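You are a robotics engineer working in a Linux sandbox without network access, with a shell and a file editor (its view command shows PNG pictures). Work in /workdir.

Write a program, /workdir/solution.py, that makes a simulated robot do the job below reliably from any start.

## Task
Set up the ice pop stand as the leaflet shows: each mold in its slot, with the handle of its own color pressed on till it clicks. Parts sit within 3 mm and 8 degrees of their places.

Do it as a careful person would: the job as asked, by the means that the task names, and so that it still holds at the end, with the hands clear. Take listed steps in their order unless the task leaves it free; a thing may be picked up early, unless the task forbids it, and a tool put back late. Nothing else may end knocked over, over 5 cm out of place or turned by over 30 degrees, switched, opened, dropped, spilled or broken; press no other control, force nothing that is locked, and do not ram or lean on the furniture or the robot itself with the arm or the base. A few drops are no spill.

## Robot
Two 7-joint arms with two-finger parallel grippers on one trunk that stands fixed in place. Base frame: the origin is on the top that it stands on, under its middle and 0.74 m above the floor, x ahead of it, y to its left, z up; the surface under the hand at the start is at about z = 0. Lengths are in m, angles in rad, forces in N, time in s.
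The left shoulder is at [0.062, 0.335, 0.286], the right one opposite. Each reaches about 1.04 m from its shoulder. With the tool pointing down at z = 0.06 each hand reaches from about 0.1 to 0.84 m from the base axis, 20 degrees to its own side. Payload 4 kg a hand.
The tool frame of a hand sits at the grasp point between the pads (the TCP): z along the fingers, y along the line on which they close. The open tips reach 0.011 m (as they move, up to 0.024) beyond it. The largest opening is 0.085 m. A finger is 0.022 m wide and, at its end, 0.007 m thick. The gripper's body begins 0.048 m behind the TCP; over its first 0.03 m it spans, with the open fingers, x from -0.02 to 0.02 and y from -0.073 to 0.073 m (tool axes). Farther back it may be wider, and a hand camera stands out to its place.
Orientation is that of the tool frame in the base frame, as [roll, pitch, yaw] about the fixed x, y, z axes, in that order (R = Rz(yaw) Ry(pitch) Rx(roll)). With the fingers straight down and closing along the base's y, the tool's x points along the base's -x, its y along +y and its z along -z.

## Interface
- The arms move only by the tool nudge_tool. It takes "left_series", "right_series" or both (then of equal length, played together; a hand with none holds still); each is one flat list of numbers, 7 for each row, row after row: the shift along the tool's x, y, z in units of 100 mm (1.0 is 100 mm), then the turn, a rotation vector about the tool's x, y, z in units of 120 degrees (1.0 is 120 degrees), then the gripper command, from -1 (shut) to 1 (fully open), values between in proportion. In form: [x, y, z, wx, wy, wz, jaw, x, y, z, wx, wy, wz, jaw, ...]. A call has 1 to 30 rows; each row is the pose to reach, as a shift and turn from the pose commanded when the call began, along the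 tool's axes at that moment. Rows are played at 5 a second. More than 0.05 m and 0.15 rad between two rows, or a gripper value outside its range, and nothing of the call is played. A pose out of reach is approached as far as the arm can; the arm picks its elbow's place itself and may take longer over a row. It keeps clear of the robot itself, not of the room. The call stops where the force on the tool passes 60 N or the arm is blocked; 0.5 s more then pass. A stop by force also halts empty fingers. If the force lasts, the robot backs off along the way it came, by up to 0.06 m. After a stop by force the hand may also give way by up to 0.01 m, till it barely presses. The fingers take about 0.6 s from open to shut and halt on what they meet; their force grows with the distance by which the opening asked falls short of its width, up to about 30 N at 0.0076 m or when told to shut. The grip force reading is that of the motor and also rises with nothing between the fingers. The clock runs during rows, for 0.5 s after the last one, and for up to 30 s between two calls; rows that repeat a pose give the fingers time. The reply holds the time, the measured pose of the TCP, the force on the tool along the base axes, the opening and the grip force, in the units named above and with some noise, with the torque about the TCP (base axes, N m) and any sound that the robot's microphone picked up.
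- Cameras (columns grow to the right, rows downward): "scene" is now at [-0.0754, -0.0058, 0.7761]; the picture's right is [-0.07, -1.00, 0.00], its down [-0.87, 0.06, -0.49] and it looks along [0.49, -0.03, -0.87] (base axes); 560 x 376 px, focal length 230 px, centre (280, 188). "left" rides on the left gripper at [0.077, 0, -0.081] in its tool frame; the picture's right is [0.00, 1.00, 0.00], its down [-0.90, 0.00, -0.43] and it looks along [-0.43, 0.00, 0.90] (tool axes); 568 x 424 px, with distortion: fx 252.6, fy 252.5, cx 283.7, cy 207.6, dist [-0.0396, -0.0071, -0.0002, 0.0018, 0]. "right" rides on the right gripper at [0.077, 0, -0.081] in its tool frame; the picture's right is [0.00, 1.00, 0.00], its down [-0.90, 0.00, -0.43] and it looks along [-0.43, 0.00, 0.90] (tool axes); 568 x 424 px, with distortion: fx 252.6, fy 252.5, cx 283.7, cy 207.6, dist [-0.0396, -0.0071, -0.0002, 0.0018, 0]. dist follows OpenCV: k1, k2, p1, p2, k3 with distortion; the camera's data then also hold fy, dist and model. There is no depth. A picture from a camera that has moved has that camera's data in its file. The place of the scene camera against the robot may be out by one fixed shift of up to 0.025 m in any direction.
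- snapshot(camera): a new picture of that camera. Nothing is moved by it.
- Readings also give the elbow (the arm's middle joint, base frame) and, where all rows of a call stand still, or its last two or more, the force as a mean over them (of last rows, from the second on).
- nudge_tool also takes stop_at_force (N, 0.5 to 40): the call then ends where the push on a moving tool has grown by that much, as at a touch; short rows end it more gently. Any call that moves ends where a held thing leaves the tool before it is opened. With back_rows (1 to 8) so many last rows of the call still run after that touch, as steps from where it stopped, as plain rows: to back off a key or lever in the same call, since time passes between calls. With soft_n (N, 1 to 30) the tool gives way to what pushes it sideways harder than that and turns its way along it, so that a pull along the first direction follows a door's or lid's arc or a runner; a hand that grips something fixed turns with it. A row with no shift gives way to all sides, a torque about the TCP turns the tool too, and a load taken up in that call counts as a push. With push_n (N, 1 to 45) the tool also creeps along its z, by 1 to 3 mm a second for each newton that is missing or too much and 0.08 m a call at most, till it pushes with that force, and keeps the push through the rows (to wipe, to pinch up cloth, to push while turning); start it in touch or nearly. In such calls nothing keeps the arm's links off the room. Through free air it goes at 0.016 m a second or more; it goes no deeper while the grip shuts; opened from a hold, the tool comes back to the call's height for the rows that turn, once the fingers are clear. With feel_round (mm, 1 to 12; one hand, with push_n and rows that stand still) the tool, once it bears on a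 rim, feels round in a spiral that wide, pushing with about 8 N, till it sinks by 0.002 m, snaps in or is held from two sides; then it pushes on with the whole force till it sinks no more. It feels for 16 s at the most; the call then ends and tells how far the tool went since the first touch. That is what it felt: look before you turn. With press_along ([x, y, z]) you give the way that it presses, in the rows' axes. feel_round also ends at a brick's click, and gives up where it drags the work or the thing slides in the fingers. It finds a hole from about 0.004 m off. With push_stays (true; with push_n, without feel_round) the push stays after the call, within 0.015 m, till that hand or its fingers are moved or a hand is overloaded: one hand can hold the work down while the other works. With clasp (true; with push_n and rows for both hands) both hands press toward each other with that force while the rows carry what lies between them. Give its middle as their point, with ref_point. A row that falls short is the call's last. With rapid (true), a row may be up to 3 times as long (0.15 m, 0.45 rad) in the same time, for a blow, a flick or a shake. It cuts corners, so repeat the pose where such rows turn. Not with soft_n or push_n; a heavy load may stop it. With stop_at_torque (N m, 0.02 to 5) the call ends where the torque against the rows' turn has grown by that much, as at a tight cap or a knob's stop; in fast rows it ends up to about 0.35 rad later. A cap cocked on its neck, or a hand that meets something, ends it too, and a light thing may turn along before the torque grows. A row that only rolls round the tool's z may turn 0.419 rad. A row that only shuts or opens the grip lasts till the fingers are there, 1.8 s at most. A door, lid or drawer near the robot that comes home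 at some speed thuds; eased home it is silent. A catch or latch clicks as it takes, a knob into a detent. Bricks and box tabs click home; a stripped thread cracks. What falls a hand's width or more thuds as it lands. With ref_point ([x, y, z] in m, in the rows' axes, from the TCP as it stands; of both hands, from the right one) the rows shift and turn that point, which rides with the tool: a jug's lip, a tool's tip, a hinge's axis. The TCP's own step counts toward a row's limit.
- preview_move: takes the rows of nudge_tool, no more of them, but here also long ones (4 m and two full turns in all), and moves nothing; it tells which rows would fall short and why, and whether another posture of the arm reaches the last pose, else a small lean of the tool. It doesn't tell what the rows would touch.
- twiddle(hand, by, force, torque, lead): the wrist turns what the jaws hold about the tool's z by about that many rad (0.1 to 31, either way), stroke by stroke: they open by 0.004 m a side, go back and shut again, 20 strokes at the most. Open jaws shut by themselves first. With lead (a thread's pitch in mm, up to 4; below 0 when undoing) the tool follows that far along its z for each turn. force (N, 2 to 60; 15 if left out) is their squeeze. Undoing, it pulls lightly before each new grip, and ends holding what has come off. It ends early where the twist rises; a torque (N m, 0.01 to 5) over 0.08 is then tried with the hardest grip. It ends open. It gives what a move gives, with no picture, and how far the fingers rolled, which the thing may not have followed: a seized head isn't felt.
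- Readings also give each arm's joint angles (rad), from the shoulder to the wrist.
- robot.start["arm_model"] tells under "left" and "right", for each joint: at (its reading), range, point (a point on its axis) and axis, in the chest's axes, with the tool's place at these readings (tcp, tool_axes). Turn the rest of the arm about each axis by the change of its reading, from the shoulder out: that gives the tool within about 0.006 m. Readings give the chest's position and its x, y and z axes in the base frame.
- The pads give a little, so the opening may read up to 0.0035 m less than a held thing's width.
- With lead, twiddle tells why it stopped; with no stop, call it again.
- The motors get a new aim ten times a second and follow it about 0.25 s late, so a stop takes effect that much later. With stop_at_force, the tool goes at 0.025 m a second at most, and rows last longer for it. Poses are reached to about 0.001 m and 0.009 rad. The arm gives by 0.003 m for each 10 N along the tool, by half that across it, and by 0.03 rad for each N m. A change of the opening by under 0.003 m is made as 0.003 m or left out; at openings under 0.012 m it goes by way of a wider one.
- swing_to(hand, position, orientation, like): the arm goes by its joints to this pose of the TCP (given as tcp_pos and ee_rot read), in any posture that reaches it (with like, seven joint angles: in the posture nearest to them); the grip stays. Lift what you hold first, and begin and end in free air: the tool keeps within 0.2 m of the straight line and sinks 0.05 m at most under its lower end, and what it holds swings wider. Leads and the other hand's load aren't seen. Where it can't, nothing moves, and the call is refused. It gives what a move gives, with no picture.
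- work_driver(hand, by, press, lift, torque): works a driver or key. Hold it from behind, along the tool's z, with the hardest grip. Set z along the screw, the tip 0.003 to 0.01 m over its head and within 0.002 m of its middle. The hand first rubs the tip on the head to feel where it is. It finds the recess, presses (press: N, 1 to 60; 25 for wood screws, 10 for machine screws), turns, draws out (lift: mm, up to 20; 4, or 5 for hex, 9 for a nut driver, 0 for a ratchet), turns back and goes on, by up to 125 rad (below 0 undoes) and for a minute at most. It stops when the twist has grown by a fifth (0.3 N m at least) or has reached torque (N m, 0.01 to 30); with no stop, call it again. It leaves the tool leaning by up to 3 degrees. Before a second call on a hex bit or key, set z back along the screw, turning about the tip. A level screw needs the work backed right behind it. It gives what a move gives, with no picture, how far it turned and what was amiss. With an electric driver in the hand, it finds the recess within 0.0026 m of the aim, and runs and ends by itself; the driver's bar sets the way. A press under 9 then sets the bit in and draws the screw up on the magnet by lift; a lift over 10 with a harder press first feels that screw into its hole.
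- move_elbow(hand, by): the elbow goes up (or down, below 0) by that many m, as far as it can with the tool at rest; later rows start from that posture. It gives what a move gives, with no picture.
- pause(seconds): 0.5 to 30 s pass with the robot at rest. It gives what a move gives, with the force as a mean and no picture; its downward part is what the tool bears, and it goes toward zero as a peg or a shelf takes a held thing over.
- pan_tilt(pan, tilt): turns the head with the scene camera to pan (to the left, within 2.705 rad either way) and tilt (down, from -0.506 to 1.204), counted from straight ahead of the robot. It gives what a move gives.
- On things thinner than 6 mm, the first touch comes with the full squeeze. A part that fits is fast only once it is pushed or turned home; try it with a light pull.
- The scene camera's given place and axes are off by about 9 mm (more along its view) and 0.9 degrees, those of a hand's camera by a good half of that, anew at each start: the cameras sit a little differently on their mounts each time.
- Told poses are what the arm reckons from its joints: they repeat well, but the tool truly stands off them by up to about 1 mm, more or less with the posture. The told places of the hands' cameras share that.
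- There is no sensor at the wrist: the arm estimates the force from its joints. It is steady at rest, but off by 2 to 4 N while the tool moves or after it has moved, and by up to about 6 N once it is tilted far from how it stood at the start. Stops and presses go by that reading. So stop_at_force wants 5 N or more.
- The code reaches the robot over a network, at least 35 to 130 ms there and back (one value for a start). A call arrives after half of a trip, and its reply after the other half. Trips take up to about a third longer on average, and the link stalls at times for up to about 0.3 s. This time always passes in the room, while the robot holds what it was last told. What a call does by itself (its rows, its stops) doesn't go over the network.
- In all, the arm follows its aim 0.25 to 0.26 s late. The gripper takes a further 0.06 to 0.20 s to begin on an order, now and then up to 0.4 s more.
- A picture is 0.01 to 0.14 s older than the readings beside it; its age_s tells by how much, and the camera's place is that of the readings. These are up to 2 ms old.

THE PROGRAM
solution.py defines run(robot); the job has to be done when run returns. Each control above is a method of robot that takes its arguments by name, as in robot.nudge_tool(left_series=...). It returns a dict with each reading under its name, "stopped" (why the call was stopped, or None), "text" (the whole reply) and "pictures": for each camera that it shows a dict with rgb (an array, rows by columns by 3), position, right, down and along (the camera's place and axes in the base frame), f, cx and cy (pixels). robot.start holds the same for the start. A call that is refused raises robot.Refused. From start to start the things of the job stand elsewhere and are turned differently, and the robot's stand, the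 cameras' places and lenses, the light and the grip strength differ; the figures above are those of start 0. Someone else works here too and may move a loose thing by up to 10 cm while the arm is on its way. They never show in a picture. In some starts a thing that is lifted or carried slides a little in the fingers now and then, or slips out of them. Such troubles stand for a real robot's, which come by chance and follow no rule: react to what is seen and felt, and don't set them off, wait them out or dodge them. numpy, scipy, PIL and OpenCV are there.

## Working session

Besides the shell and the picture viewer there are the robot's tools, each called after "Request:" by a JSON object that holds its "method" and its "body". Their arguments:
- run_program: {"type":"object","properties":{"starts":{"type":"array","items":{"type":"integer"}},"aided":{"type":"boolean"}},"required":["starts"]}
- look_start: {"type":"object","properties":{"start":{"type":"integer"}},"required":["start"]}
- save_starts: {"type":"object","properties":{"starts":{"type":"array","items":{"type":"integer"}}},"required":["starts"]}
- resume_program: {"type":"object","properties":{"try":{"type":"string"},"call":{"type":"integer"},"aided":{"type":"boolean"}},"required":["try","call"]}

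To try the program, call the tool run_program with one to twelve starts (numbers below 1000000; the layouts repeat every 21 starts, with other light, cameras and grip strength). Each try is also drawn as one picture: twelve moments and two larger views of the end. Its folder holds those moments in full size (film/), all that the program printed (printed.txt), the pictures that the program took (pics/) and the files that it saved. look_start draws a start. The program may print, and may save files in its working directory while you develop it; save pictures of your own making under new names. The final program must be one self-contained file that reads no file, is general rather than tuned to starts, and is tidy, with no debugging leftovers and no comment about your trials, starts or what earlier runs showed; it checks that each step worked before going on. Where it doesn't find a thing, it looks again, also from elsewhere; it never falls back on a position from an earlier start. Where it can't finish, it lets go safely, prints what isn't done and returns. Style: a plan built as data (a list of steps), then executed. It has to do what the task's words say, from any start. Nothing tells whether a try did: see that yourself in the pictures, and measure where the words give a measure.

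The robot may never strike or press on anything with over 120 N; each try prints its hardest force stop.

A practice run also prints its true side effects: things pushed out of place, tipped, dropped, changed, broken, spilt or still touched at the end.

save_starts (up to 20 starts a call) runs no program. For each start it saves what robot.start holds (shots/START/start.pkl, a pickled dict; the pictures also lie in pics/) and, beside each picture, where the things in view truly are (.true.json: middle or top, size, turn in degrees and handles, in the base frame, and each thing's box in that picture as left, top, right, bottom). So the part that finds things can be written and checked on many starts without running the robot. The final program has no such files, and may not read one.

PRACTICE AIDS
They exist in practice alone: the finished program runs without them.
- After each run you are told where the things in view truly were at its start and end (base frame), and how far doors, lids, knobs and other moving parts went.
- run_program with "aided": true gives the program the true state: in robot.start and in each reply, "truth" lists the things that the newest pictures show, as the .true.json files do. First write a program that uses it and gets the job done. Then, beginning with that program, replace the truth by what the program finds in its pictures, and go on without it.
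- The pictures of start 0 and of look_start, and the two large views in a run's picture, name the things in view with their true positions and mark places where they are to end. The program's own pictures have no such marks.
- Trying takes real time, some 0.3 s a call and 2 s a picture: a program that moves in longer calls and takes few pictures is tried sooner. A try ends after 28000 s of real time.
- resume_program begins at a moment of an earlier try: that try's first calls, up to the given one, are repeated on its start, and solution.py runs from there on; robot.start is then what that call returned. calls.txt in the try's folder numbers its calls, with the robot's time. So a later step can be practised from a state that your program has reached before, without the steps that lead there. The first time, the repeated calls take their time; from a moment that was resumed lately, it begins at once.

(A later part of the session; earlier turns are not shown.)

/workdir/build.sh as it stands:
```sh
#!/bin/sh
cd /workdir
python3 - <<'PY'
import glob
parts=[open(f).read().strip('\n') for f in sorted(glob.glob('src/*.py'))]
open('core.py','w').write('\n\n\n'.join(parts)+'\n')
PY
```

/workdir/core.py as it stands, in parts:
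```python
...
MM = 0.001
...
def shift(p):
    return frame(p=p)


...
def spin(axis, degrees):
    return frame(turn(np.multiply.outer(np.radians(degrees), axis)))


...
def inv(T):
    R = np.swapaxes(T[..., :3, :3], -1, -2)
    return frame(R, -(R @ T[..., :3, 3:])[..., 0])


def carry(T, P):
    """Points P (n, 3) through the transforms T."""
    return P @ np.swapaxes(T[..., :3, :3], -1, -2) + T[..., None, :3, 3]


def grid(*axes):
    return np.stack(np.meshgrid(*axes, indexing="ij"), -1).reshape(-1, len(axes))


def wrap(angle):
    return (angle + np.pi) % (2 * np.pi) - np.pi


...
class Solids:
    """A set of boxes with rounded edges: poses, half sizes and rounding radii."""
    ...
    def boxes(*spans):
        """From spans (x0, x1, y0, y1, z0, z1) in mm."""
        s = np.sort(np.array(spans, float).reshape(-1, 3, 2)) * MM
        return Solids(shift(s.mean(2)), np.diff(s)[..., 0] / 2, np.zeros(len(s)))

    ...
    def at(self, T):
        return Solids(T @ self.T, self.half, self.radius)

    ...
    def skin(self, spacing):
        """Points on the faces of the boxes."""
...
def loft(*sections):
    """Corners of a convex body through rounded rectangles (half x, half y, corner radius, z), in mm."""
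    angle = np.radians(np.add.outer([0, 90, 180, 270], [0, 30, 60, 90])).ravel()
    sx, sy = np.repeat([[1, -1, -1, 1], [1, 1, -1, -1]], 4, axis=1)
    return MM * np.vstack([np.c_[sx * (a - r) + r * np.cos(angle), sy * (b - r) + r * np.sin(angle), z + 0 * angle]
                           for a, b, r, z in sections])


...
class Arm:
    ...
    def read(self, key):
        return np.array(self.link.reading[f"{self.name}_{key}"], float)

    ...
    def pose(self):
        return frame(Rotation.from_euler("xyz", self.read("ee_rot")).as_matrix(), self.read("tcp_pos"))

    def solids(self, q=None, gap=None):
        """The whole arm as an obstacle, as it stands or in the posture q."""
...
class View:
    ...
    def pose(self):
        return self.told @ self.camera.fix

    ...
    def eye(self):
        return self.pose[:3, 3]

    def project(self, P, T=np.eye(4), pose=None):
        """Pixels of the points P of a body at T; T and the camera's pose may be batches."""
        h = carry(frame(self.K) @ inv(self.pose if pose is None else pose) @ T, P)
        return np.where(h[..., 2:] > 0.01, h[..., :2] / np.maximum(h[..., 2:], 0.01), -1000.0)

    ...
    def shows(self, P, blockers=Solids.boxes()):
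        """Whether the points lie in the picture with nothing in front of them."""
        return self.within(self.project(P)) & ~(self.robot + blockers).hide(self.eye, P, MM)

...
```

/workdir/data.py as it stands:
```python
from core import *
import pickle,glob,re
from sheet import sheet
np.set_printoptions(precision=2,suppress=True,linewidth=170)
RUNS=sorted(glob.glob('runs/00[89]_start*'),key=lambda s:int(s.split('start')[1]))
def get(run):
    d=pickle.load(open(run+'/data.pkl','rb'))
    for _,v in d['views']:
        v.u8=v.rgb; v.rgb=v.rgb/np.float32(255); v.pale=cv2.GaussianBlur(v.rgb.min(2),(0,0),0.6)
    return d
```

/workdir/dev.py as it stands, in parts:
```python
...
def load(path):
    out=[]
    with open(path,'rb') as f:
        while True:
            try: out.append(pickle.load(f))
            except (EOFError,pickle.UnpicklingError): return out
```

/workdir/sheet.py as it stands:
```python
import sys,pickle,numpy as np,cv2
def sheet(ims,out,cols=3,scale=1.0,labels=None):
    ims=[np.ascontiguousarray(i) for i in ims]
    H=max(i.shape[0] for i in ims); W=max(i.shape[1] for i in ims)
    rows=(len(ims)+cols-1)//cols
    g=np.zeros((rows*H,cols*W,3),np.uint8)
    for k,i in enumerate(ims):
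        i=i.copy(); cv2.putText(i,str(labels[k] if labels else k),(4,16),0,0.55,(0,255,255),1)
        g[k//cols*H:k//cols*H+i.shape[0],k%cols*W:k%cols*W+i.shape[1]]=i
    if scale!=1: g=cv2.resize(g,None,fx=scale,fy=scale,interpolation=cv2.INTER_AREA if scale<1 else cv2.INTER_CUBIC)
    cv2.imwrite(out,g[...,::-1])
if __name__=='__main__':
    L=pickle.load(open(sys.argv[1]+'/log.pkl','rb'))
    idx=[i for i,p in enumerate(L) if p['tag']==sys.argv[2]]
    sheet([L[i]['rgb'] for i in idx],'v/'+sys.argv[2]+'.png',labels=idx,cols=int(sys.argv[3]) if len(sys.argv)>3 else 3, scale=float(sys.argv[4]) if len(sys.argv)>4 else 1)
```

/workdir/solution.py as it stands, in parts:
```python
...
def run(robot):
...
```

View /workdir/v/a.png

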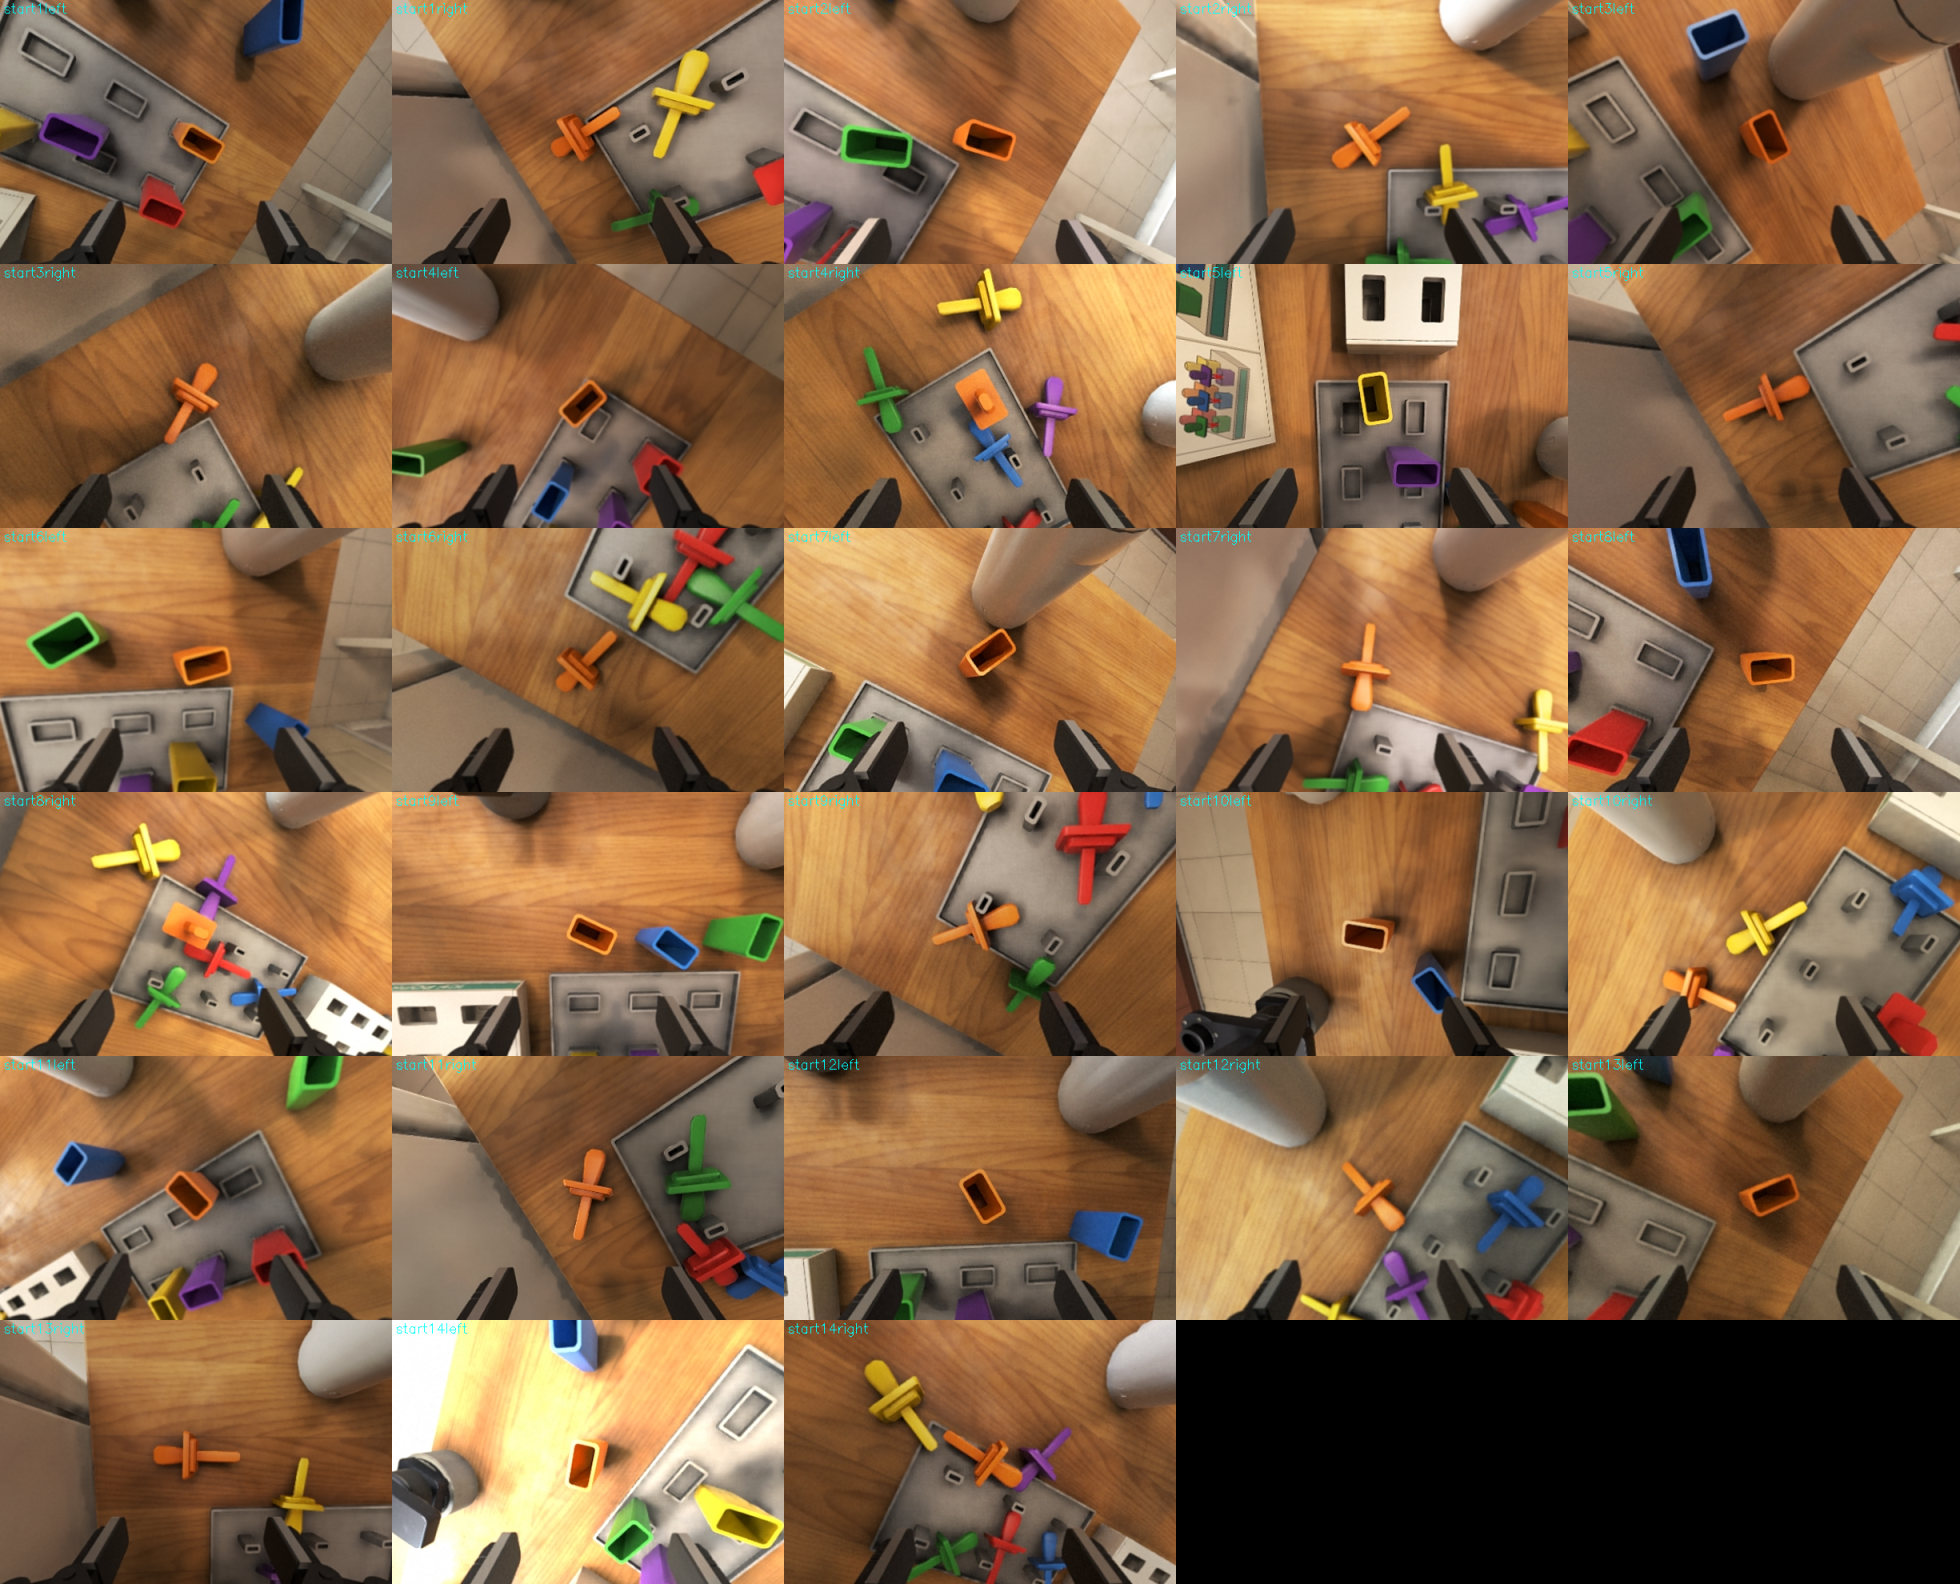

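```bash
cd /workdir; cat > src/h_kinds.py <<'E'
# ---------------------------------------------------------------- molds and handles

class Kind:
    """The shape of a part about its middle: z up when it stands in the stand, x along its width."""

    def __init__(self, name, length, hulls, boxes):
        self.name, self.length = name, length * MM
        self.hulls = [loft(*sections) - Z * self.length / 2 for sections in hulls]
        self.corners = np.vstack(self.hulls)
        self.solids = Solids.boxes(*boxes).at(shift(-Z * self.length / 2))
        self.skin = self.solids.skin(0.012)


MOLD = Kind("mold", 82, [[(18.5, 8.5, 3, 0), (23, 13, 5, 82)]],
            [(-20, 20, -10, 10, 0, 28), (-21.5, 21.5, -11.5, 11.5, 28, 55), (-23, 23, -13, 13, 55, 82)])
HANDLE = Kind("handle", 102,
              [[(4, 1.5, 1, 0), (6, 2, 1.5, 4), (6, 2, 1.5, 50)],
               [(17.5, 8, 3, 49), (19.5, 9.5, 3, 51), (19.5, 9.5, 3, 56)],
               [(25, 15, 3, 55), (27, 17, 3, 61)],
               [(8, 4.75, 4, 60), (11.5, 5.3, 4, 90), (10.5, 5.3, 4, 97.5), (6, 4, 2, 102)]],
              [(-6, 6, -2, 2, 0, 49), (-19.5, 19.5, -9.5, 9.5, 49, 55), (-27, 27, -17, 17, 55, 61),
               (-9.5, 9.5, -5, 5, 61, 78), (-11.5, 11.5, -5.3, 5.3, 78, 102)])
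E
./build.sh; cat >> data.py <<'E'
COL=['red','orange','yellow','green','blue','purple']
def silhouette(v,kind,T):
    m=np.zeros(v.rgb.shape[:2],np.uint8)
    for h in kind.hulls:
        uv=v.project(h,T)
        if (uv<-900).any() or np.abs(uv).max()>3000: return m*0
        cv2.fillConvexPoly(m,(cv2.convexHull(uv.astype(np.float32))*16).astype(np.int32),1,shift=4)
    return m
def truths(run,d):
    """list of (kind, colour, pose) with yaw ambiguity resolved"""
    import os
    k=int(run.split('start')[1]); things=[]
    import json
    for kk in (k%21,k%21+21):
        for f in glob.glob(f'shots/{kk}/pics/*.true.json'): things+=json.load(open(f))['things']
    things=list(d['truth'])+things; out=[]
    V=[v for t,v in d['views'] if t in('survey','near')]
    for t in things:
        if t['name'] not in('ice pop mold','ice pop handle') or any(np.linalg.norm(np.array(t['centre'])-o[2][:3,3])<0.02 for o in out): continue
        kind=MOLD if 'mold' in t['name'] else HANDLE; best=None
        for fl in (0,180):
            T=shift(t['centre'])@spin(Z,t['yaw']+fl)@spin(X,t['tilt'])
            px=np.vstack([v.rgb[silhouette(v,kind,T)>0] for v in V if v.shows(T[None,:3,3])[0]]+[np.zeros((0,3))])
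            if len(px)==0: continue
            c=px/(px.sum(1,keepdims=True)+.05); med=np.median(c,0); e=np.linalg.norm(c-med,axis=1).mean()
            if best is None or e<best[0]: best=(e,T,np.median(px,0))
        if best is None: continue
        h=cv2.cvtColor(best[2].astype(np.float32)[None,None],cv2.COLOR_RGB2HSV)[0,0,0]
        out.append((kind,COL[np.abs(wrap(np.radians(h-np.array([3,24,48,110,215,285])))).argmin()],best[1]))
    return out
E
python3 - <<'E'
from data import *
TR={};rows=[]
for r in RUNS:
    d=get(r); tr=truths(r,d); TR[r]=[(k.name,c,T) for k,c,T in tr]; print(r,sorted(c[0]+k.name[0] for k,c,T in tr),len({(k.name,c) for k,c,T in tr}))
pickle.dump(TR,open('truths.pkl','wb'))
E
```

```text
runs/008_start1 ['bh', 'gh', 'gm', 'oh', 'om', 'ph', 'pm', 'rh', 'rm', 'yh', 'ym'] 11
runs/009_start2 ['bh', 'bm', 'gh', 'gm', 'oh', 'om', 'ph', 'pm', 'rh', 'rm', 'yh', 'ym'] 12
runs/009_start3 ['bh', 'bm', 'gh', 'gm', 'oh', 'om', 'ph', 'pm', 'rh', 'rm', 'yh', 'ym'] 12
runs/009_start4 ['bh', 'bm', 'gh', 'gm', 'oh', 'om', 'ph', 'pm', 'rh', 'rm', 'yh', 'ym'] 12
runs/009_start5 ['bh', 'bm', 'gh', 'gm', 'oh', 'ph', 'pm', 'rh', 'rm', 'yh', 'ym'] 11
runs/009_start6 ['bh', 'bm', 'gh', 'gm', 'oh', 'om', 'ph', 'pm', 'rh', 'rm', 'yh', 'ym'] 12
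runs/009_start7 ['bh', 'bm', 'gh', 'gm', 'oh', 'om', 'ph', 'pm', 'rh', 'rm', 'yh', 'ym'] 12
runs/009_start8 ['bh', 'bm', 'gh', 'gm', 'oh', 'om', 'pm', 'rh', 'rh', 'rm', 'yh', 'ym'] 11
runs/009_start9 ['bh', 'bm', 'gh', 'gm', 'oh', 'om', 'ph', 'pm', 'rh', 'rm', 'yh', 'ym'] 12
runs/009_start10 ['bh', 'bm', 'gh', 'gm', 'om', 'ph', 'pm', 'rh', 'rm', 'yh', 'ym'] 11
runs/009_start11 ['bh', 'bm', 'gh', 'gm', 'oh', 'om', 'om', 'pm', 'rh', 'rh', 'rm', 'yh'] 10
runs/009_start12 ['bh', 'bm', 'gh', 'gm', 'oh', 'om', 'ph', 'pm', 'rh', 'rm', 'yh', 'ym'] 12
runs/009_start13 ['bh', 'bm', 'gh', 'gm', 'oh', 'om', 'pm', 'rh', 'rh', 'rm', 'yh', 'ym'] 11
runs/008_start14 ['bh', 'bm', 'gh', 'gm', 'oh', 'om', 'ph', 'pm', 'rh', 'rm', 'yh', 'ym'] 12
```

```bash
cd /workdir; python3 - <<'E'
s=open('data.py').read()
s=s.replace("things=list(d['truth'])+things; out=[]","things=list(d['truth'])+things+{5:[dict(name='ice pop mold',centre=[.113,.421,.041],yaw=-6,tilt=0)],10:[dict(name='ice pop handle',centre=[.182,-.488,.019],yaw=-77,tilt=108)]}.get(k,[]); out=[]")
s=s.replace("""            c=px/(px.sum(1,keepdims=True)+.05); med=np.median(c,0); e=np.linalg.norm(c-med,axis=1).mean()
            if best is None or e<best[0]: best=(e,T,np.median(px,0))
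        if best is None: continue
        h=cv2.cvtColor(best[2].astype(np.float32)[None,None],cv2.COLOR_RGB2HSV)[0,0,0]
        out.append((kind,COL[np.abs(wrap(np.radians(h-np.array([3,24,48,110,215,285])))).argmin()],best[1]))
""","""            h,sa,_=cv2.cvtColor(px.astype(np.float32)[None],cv2.COLOR_RGB2HSV)[0].T
            e=((np.abs(np.degrees(wrap(np.radians(h[:,None]-np.array([3,21,49,110,215,290])))))<[9,6,9,30,25,35])&(sa[:,None]>[.5,.7,.5,.3,.3,.3])).mean(0)
            if best is None or e.max()>best[0]: best=(e.max(),T,e.argmax())
        if best is None: continue
        out.append((kind,COL[best[2]],best[1]))
""")
open('data.py','w').write(s)
from data import *
TR={};rows=[]
for r in RUNS:
    d=get(r); tr=truths(r,d); TR[r]=[(k.name,c,T) for k,c,T in tr]; print(r,len(tr),len({(k.name,c) for k,c,T in tr}),end='; ')
    for t,v in d['views']:
        if t not in('survey','near'): continue
        S=[silhouette(v,k,T) for k,c,T in tr]; allm=sum(S)
        g=grid(np.arange(0,424,2),np.arange(0,568,2))[:,::-1]; ray=np.c_[g,np.ones(len(g))]@np.linalg.inv(v.K).T@v.pose[:3,:3].T
        P=v.eye+ray*(-v.eye[2]/np.minimum(ray[:,2],-1e-3))[:,None]; free=v.shows(P)&(cv2.dilate((v.rgb.max(2)<0.02).astype(np.uint8),np.ones((3,3)))[g[:,1],g[:,0]]==0)
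        Q=carry(inv(d['table']),P); on=(abs(Q[:,0])<.52)&(abs(Q[:,1])<.35)
        lab=np.full(len(g),-1); lab[free&(cv2.dilate(allm,np.ones((9,9)))[g[:,1],g[:,0]]==0)&on&(P[:,0]<0.47)]=6
        for m,(k,c,T) in zip(S,tr):
            m=cv2.erode(m,np.ones((5,5)))&(cv2.dilate(allm-m,np.ones((5,5)))==0); lab[free&(m[g[:,1],g[:,0]]>0)]=COL.index(c)
        keep=(lab>=0)&((lab<6)|(np.random.rand(len(g))<0.1))
        rows.append((r,v.camera.name,v.camera.white,lab[keep],cv2.GaussianBlur(v.rgb,(0,0),0.8)[g[keep,1],g[keep,0]]))
pickle.dump(TR,open('truths.pkl','wb')); pickle.dump(rows,open('px.pkl','wb'))
E
python3 - <<'E'
from data import *
rows=pickle.load(open('px.pkl','rb'))
pal=np.array([(255,0,0),(0,200,255),(255,255,0),(0,255,0),(0,0,255),(255,0,255),(120,120,120)])
ims=[];labs=[]
for key in sorted({(int(r[0].split('start')[1]),r[1]) for r in rows}):
    R=[r for r in rows if (int(r[0].split('start')[1]),r[1])==key]; lab=np.concatenate([r[3] for r in R]); px=np.vstack([r[4] for r in R]); w=R[0][2]
    h,s,v=cv2.cvtColor((px/(w/w.max())).astype(np.float32)[None],cv2.COLOR_RGB2HSV)[0].T; h=(h+20)%360
    im=np.zeros((250,360,3),np.uint8); im[::50]=50; im[:,::40]=50
    for c in (6,0,2,1):
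        m=(lab==c)&(h<89)&(v>.15); im[np.clip(249-s[m]*250,0,249).astype(int),(h[m]*4).astype(int)]=pal[c]
    ims.append(im); labs.append(str(key))
sheet(ims,'v/a.png',cols=5,labels=labs)
E
```

```text
runs/008_start1 11 11; runs/009_start2 12 12; runs/009_start3 12 12; runs/009_start4 12 12; runs/009_start5 12 12; runs/009_start6 12 12; runs/009_start7 12 12; runs/009_start8 12 12; runs/009_start9 12 12; runs/009_start10 12 12; runs/009_start11 12 12; runs/009_start12 12 12; runs/009_start13 12 12; runs/008_start14 12 12; 
```

View /workdir/v/a.png

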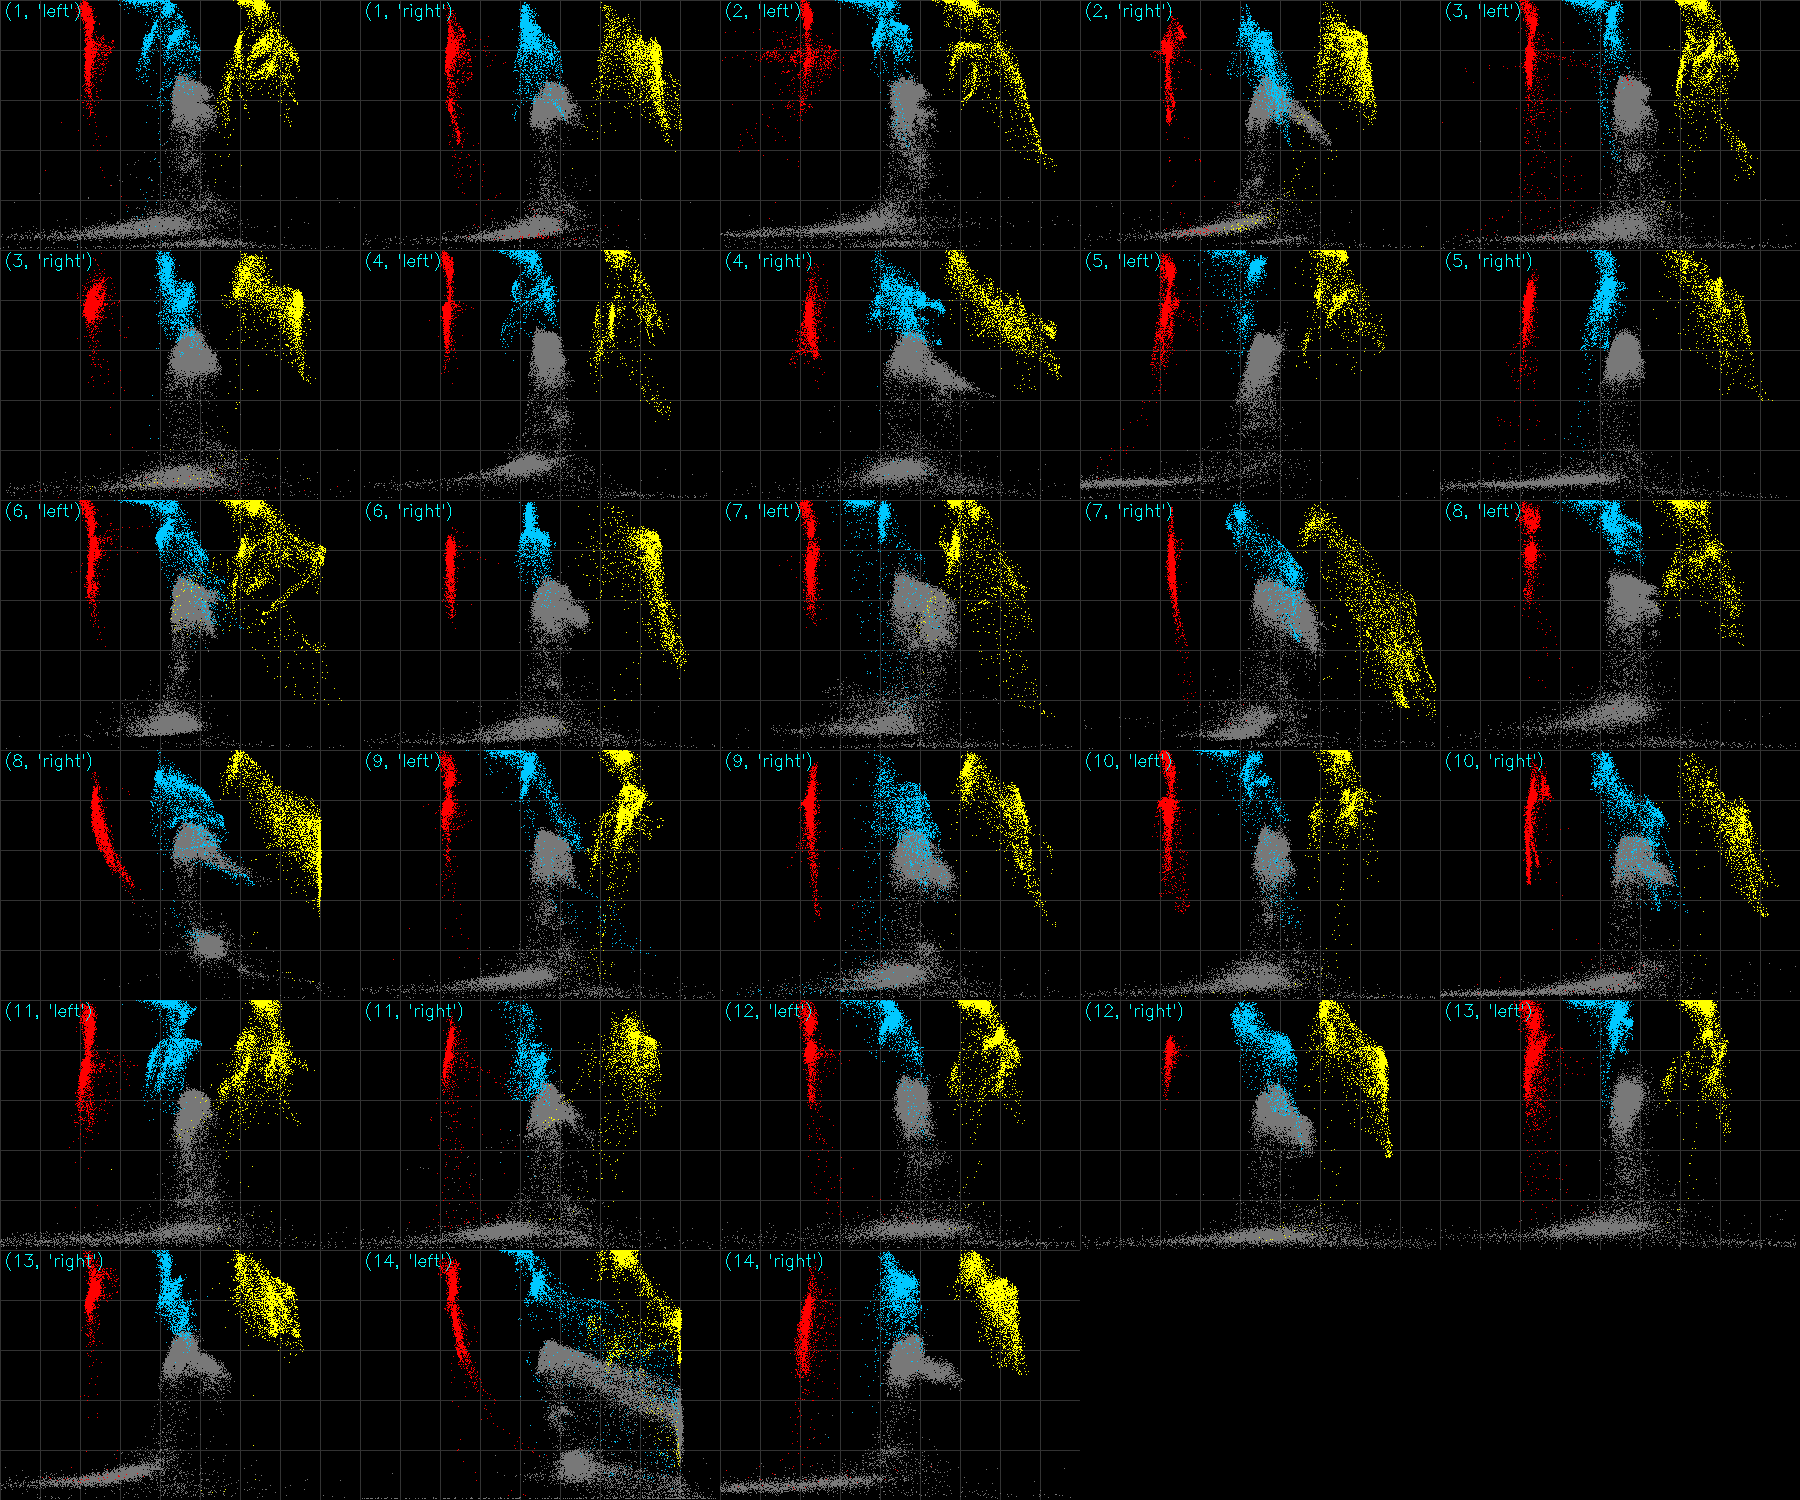

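```bash
cd /workdir; python3 - <<'E'
from data import *
rows=pickle.load(open('px.pkl','rb'))
pal=np.array([(255,0,0),(0,200,255),(255,255,0),(0,255,0),(0,0,255),(255,0,255),(120,120,120)])
ims=[];labs=[]
for key in [(1,'right'),(2,'right'),(4,'right'),(7,'right'),(8,'right'),(9,'right'),(10,'right'),(11,'right'),(6,'left'),(14,'left')]:
    R=[r for r in rows if (int(r[0].split('start')[1]),r[1])==key]; lab=np.concatenate([r[3] for r in R]); px=np.vstack([r[4] for r in R]); w=R[0][2]
    for ch in(1,2):
        im=np.zeros((340,340,3),np.uint8); im[::34]=50; im[:,::34]=50
        for c in (6,0,2,1):
            m=(lab==c); im[np.clip(339-px[m,ch]*340,0,339).astype(int),np.clip(px[m,0]*340,0,339).astype(int)]=pal[c]
        ims.append(im); labs.append(str(key)+'GB'[ch-1])
sheet(ims,'v/a.png',cols=4,labels=labs)
E
```

```text
(no output)
```

View /workdir/v/a.png

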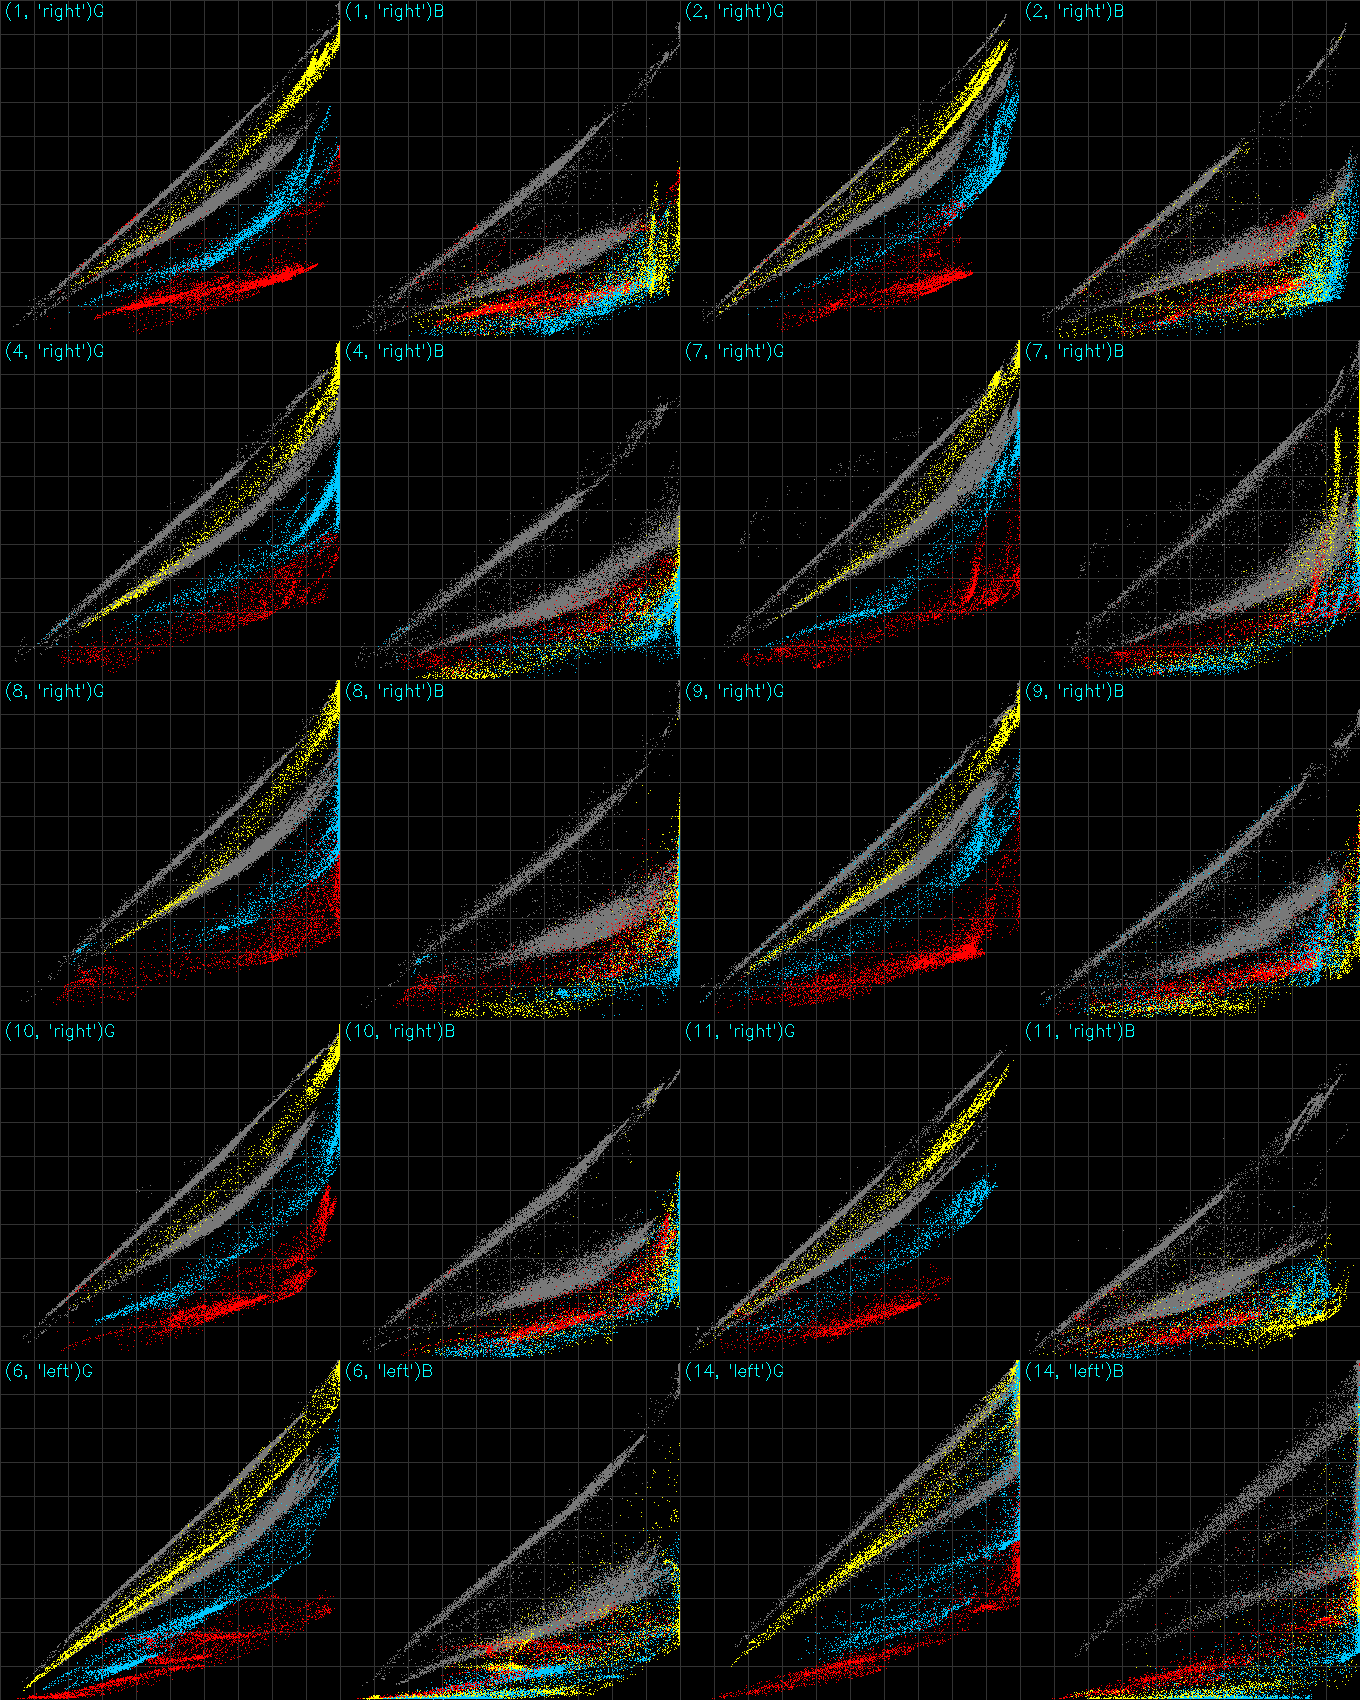

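```bash
cd /workdir; cat > src/h_colour.py <<'E'
# ---------------------------------------------------------------- colours

COLOURS = ("red", "orange", "yellow", "green", "blue", "purple")


def paints(rgb, white):
    """For each colour, how much every pixel looks like it: 0 to 1, with 0.5 at the border of the class."""
    rgb = cv2.GaussianBlur(rgb, (0, 0), 0.7) * (white.max() / white).astype(np.float32)
    hue, tint, light = np.moveaxis(cv2.cvtColor(rgb, cv2.COLOR_RGB2HSV), -1, 0)
    tint = tint * light / (light + 0.02)
    redness = rgb[..., 0] - rgb[..., 1]

    def band(low, high, soft):
        return ((high - low) / 2 - np.abs((hue - (low + high) / 2 + 180) % 360 - 180)) / soft

    # The wood has the hue of the orange parts, but less tint and, at its reddest, less red over green.
    wood = redness[(band(22, 40, 1) > 0) & (tint > 0.4) & (tint < 0.64)]
    reddest = np.percentile(wood, 98) if len(wood) > 5000 else 0.3
    vivid = np.maximum((tint - 0.72) / 0.14, (redness - np.minimum(0.47 * light + 0.01, max(reddest, 0.22) + 0.035)) / 0.1)
    margins = {"red": (band(-18, 11, 10), (tint - 0.4) / 0.3),
               "orange": (band(11, 36, 8), vivid),
               "yellow": (band(36, 70, 10), np.maximum((tint - 0.68) / 0.2, np.minimum((hue - 45) / 12, (tint - 0.35) / 0.3))),
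               "green": (band(75, 150, 30), (tint - 0.25) / 0.3),
               "blue": (band(190, 245, 25), (tint - 0.25) / 0.3),
               "purple": (band(250, 335, 30), (tint - 0.22) / 0.3)}
    return {name: np.clip(0.5 + np.minimum(*pair), 0, 1).astype(np.float32) for name, pair in margins.items()}
E
./build.sh; cat > t5.py <<'E'
from data import *
import sys
pal=np.array([(255,0,0),(255,140,0),(255,255,0),(0,255,0),(0,80,255),(255,0,255)])
ims=[];lab=[]
for r in RUNS:
    d=get(r)
    for h in('left','right'):
        v=[v for t,v in d['views'] if t==sys.argv[1] and v.camera.name==h][int(sys.argv[2])]
        p=paints(v.rgb,v.camera.white); im=v.rgb.mean(2,keepdims=True)*np.ones(3)*50
        for c,k in zip(COLOURS,pal): im=im+p[c][...,None]*k
        ims.append(np.clip(im,0,255).astype(np.uint8)[:330,40:530]); lab.append(r.split('_')[1]+h)
sheet(ims,'v/a.png',cols=5,labels=lab,scale=0.8)
E
python3 t5.py near 0
```

```text
(no output)
```

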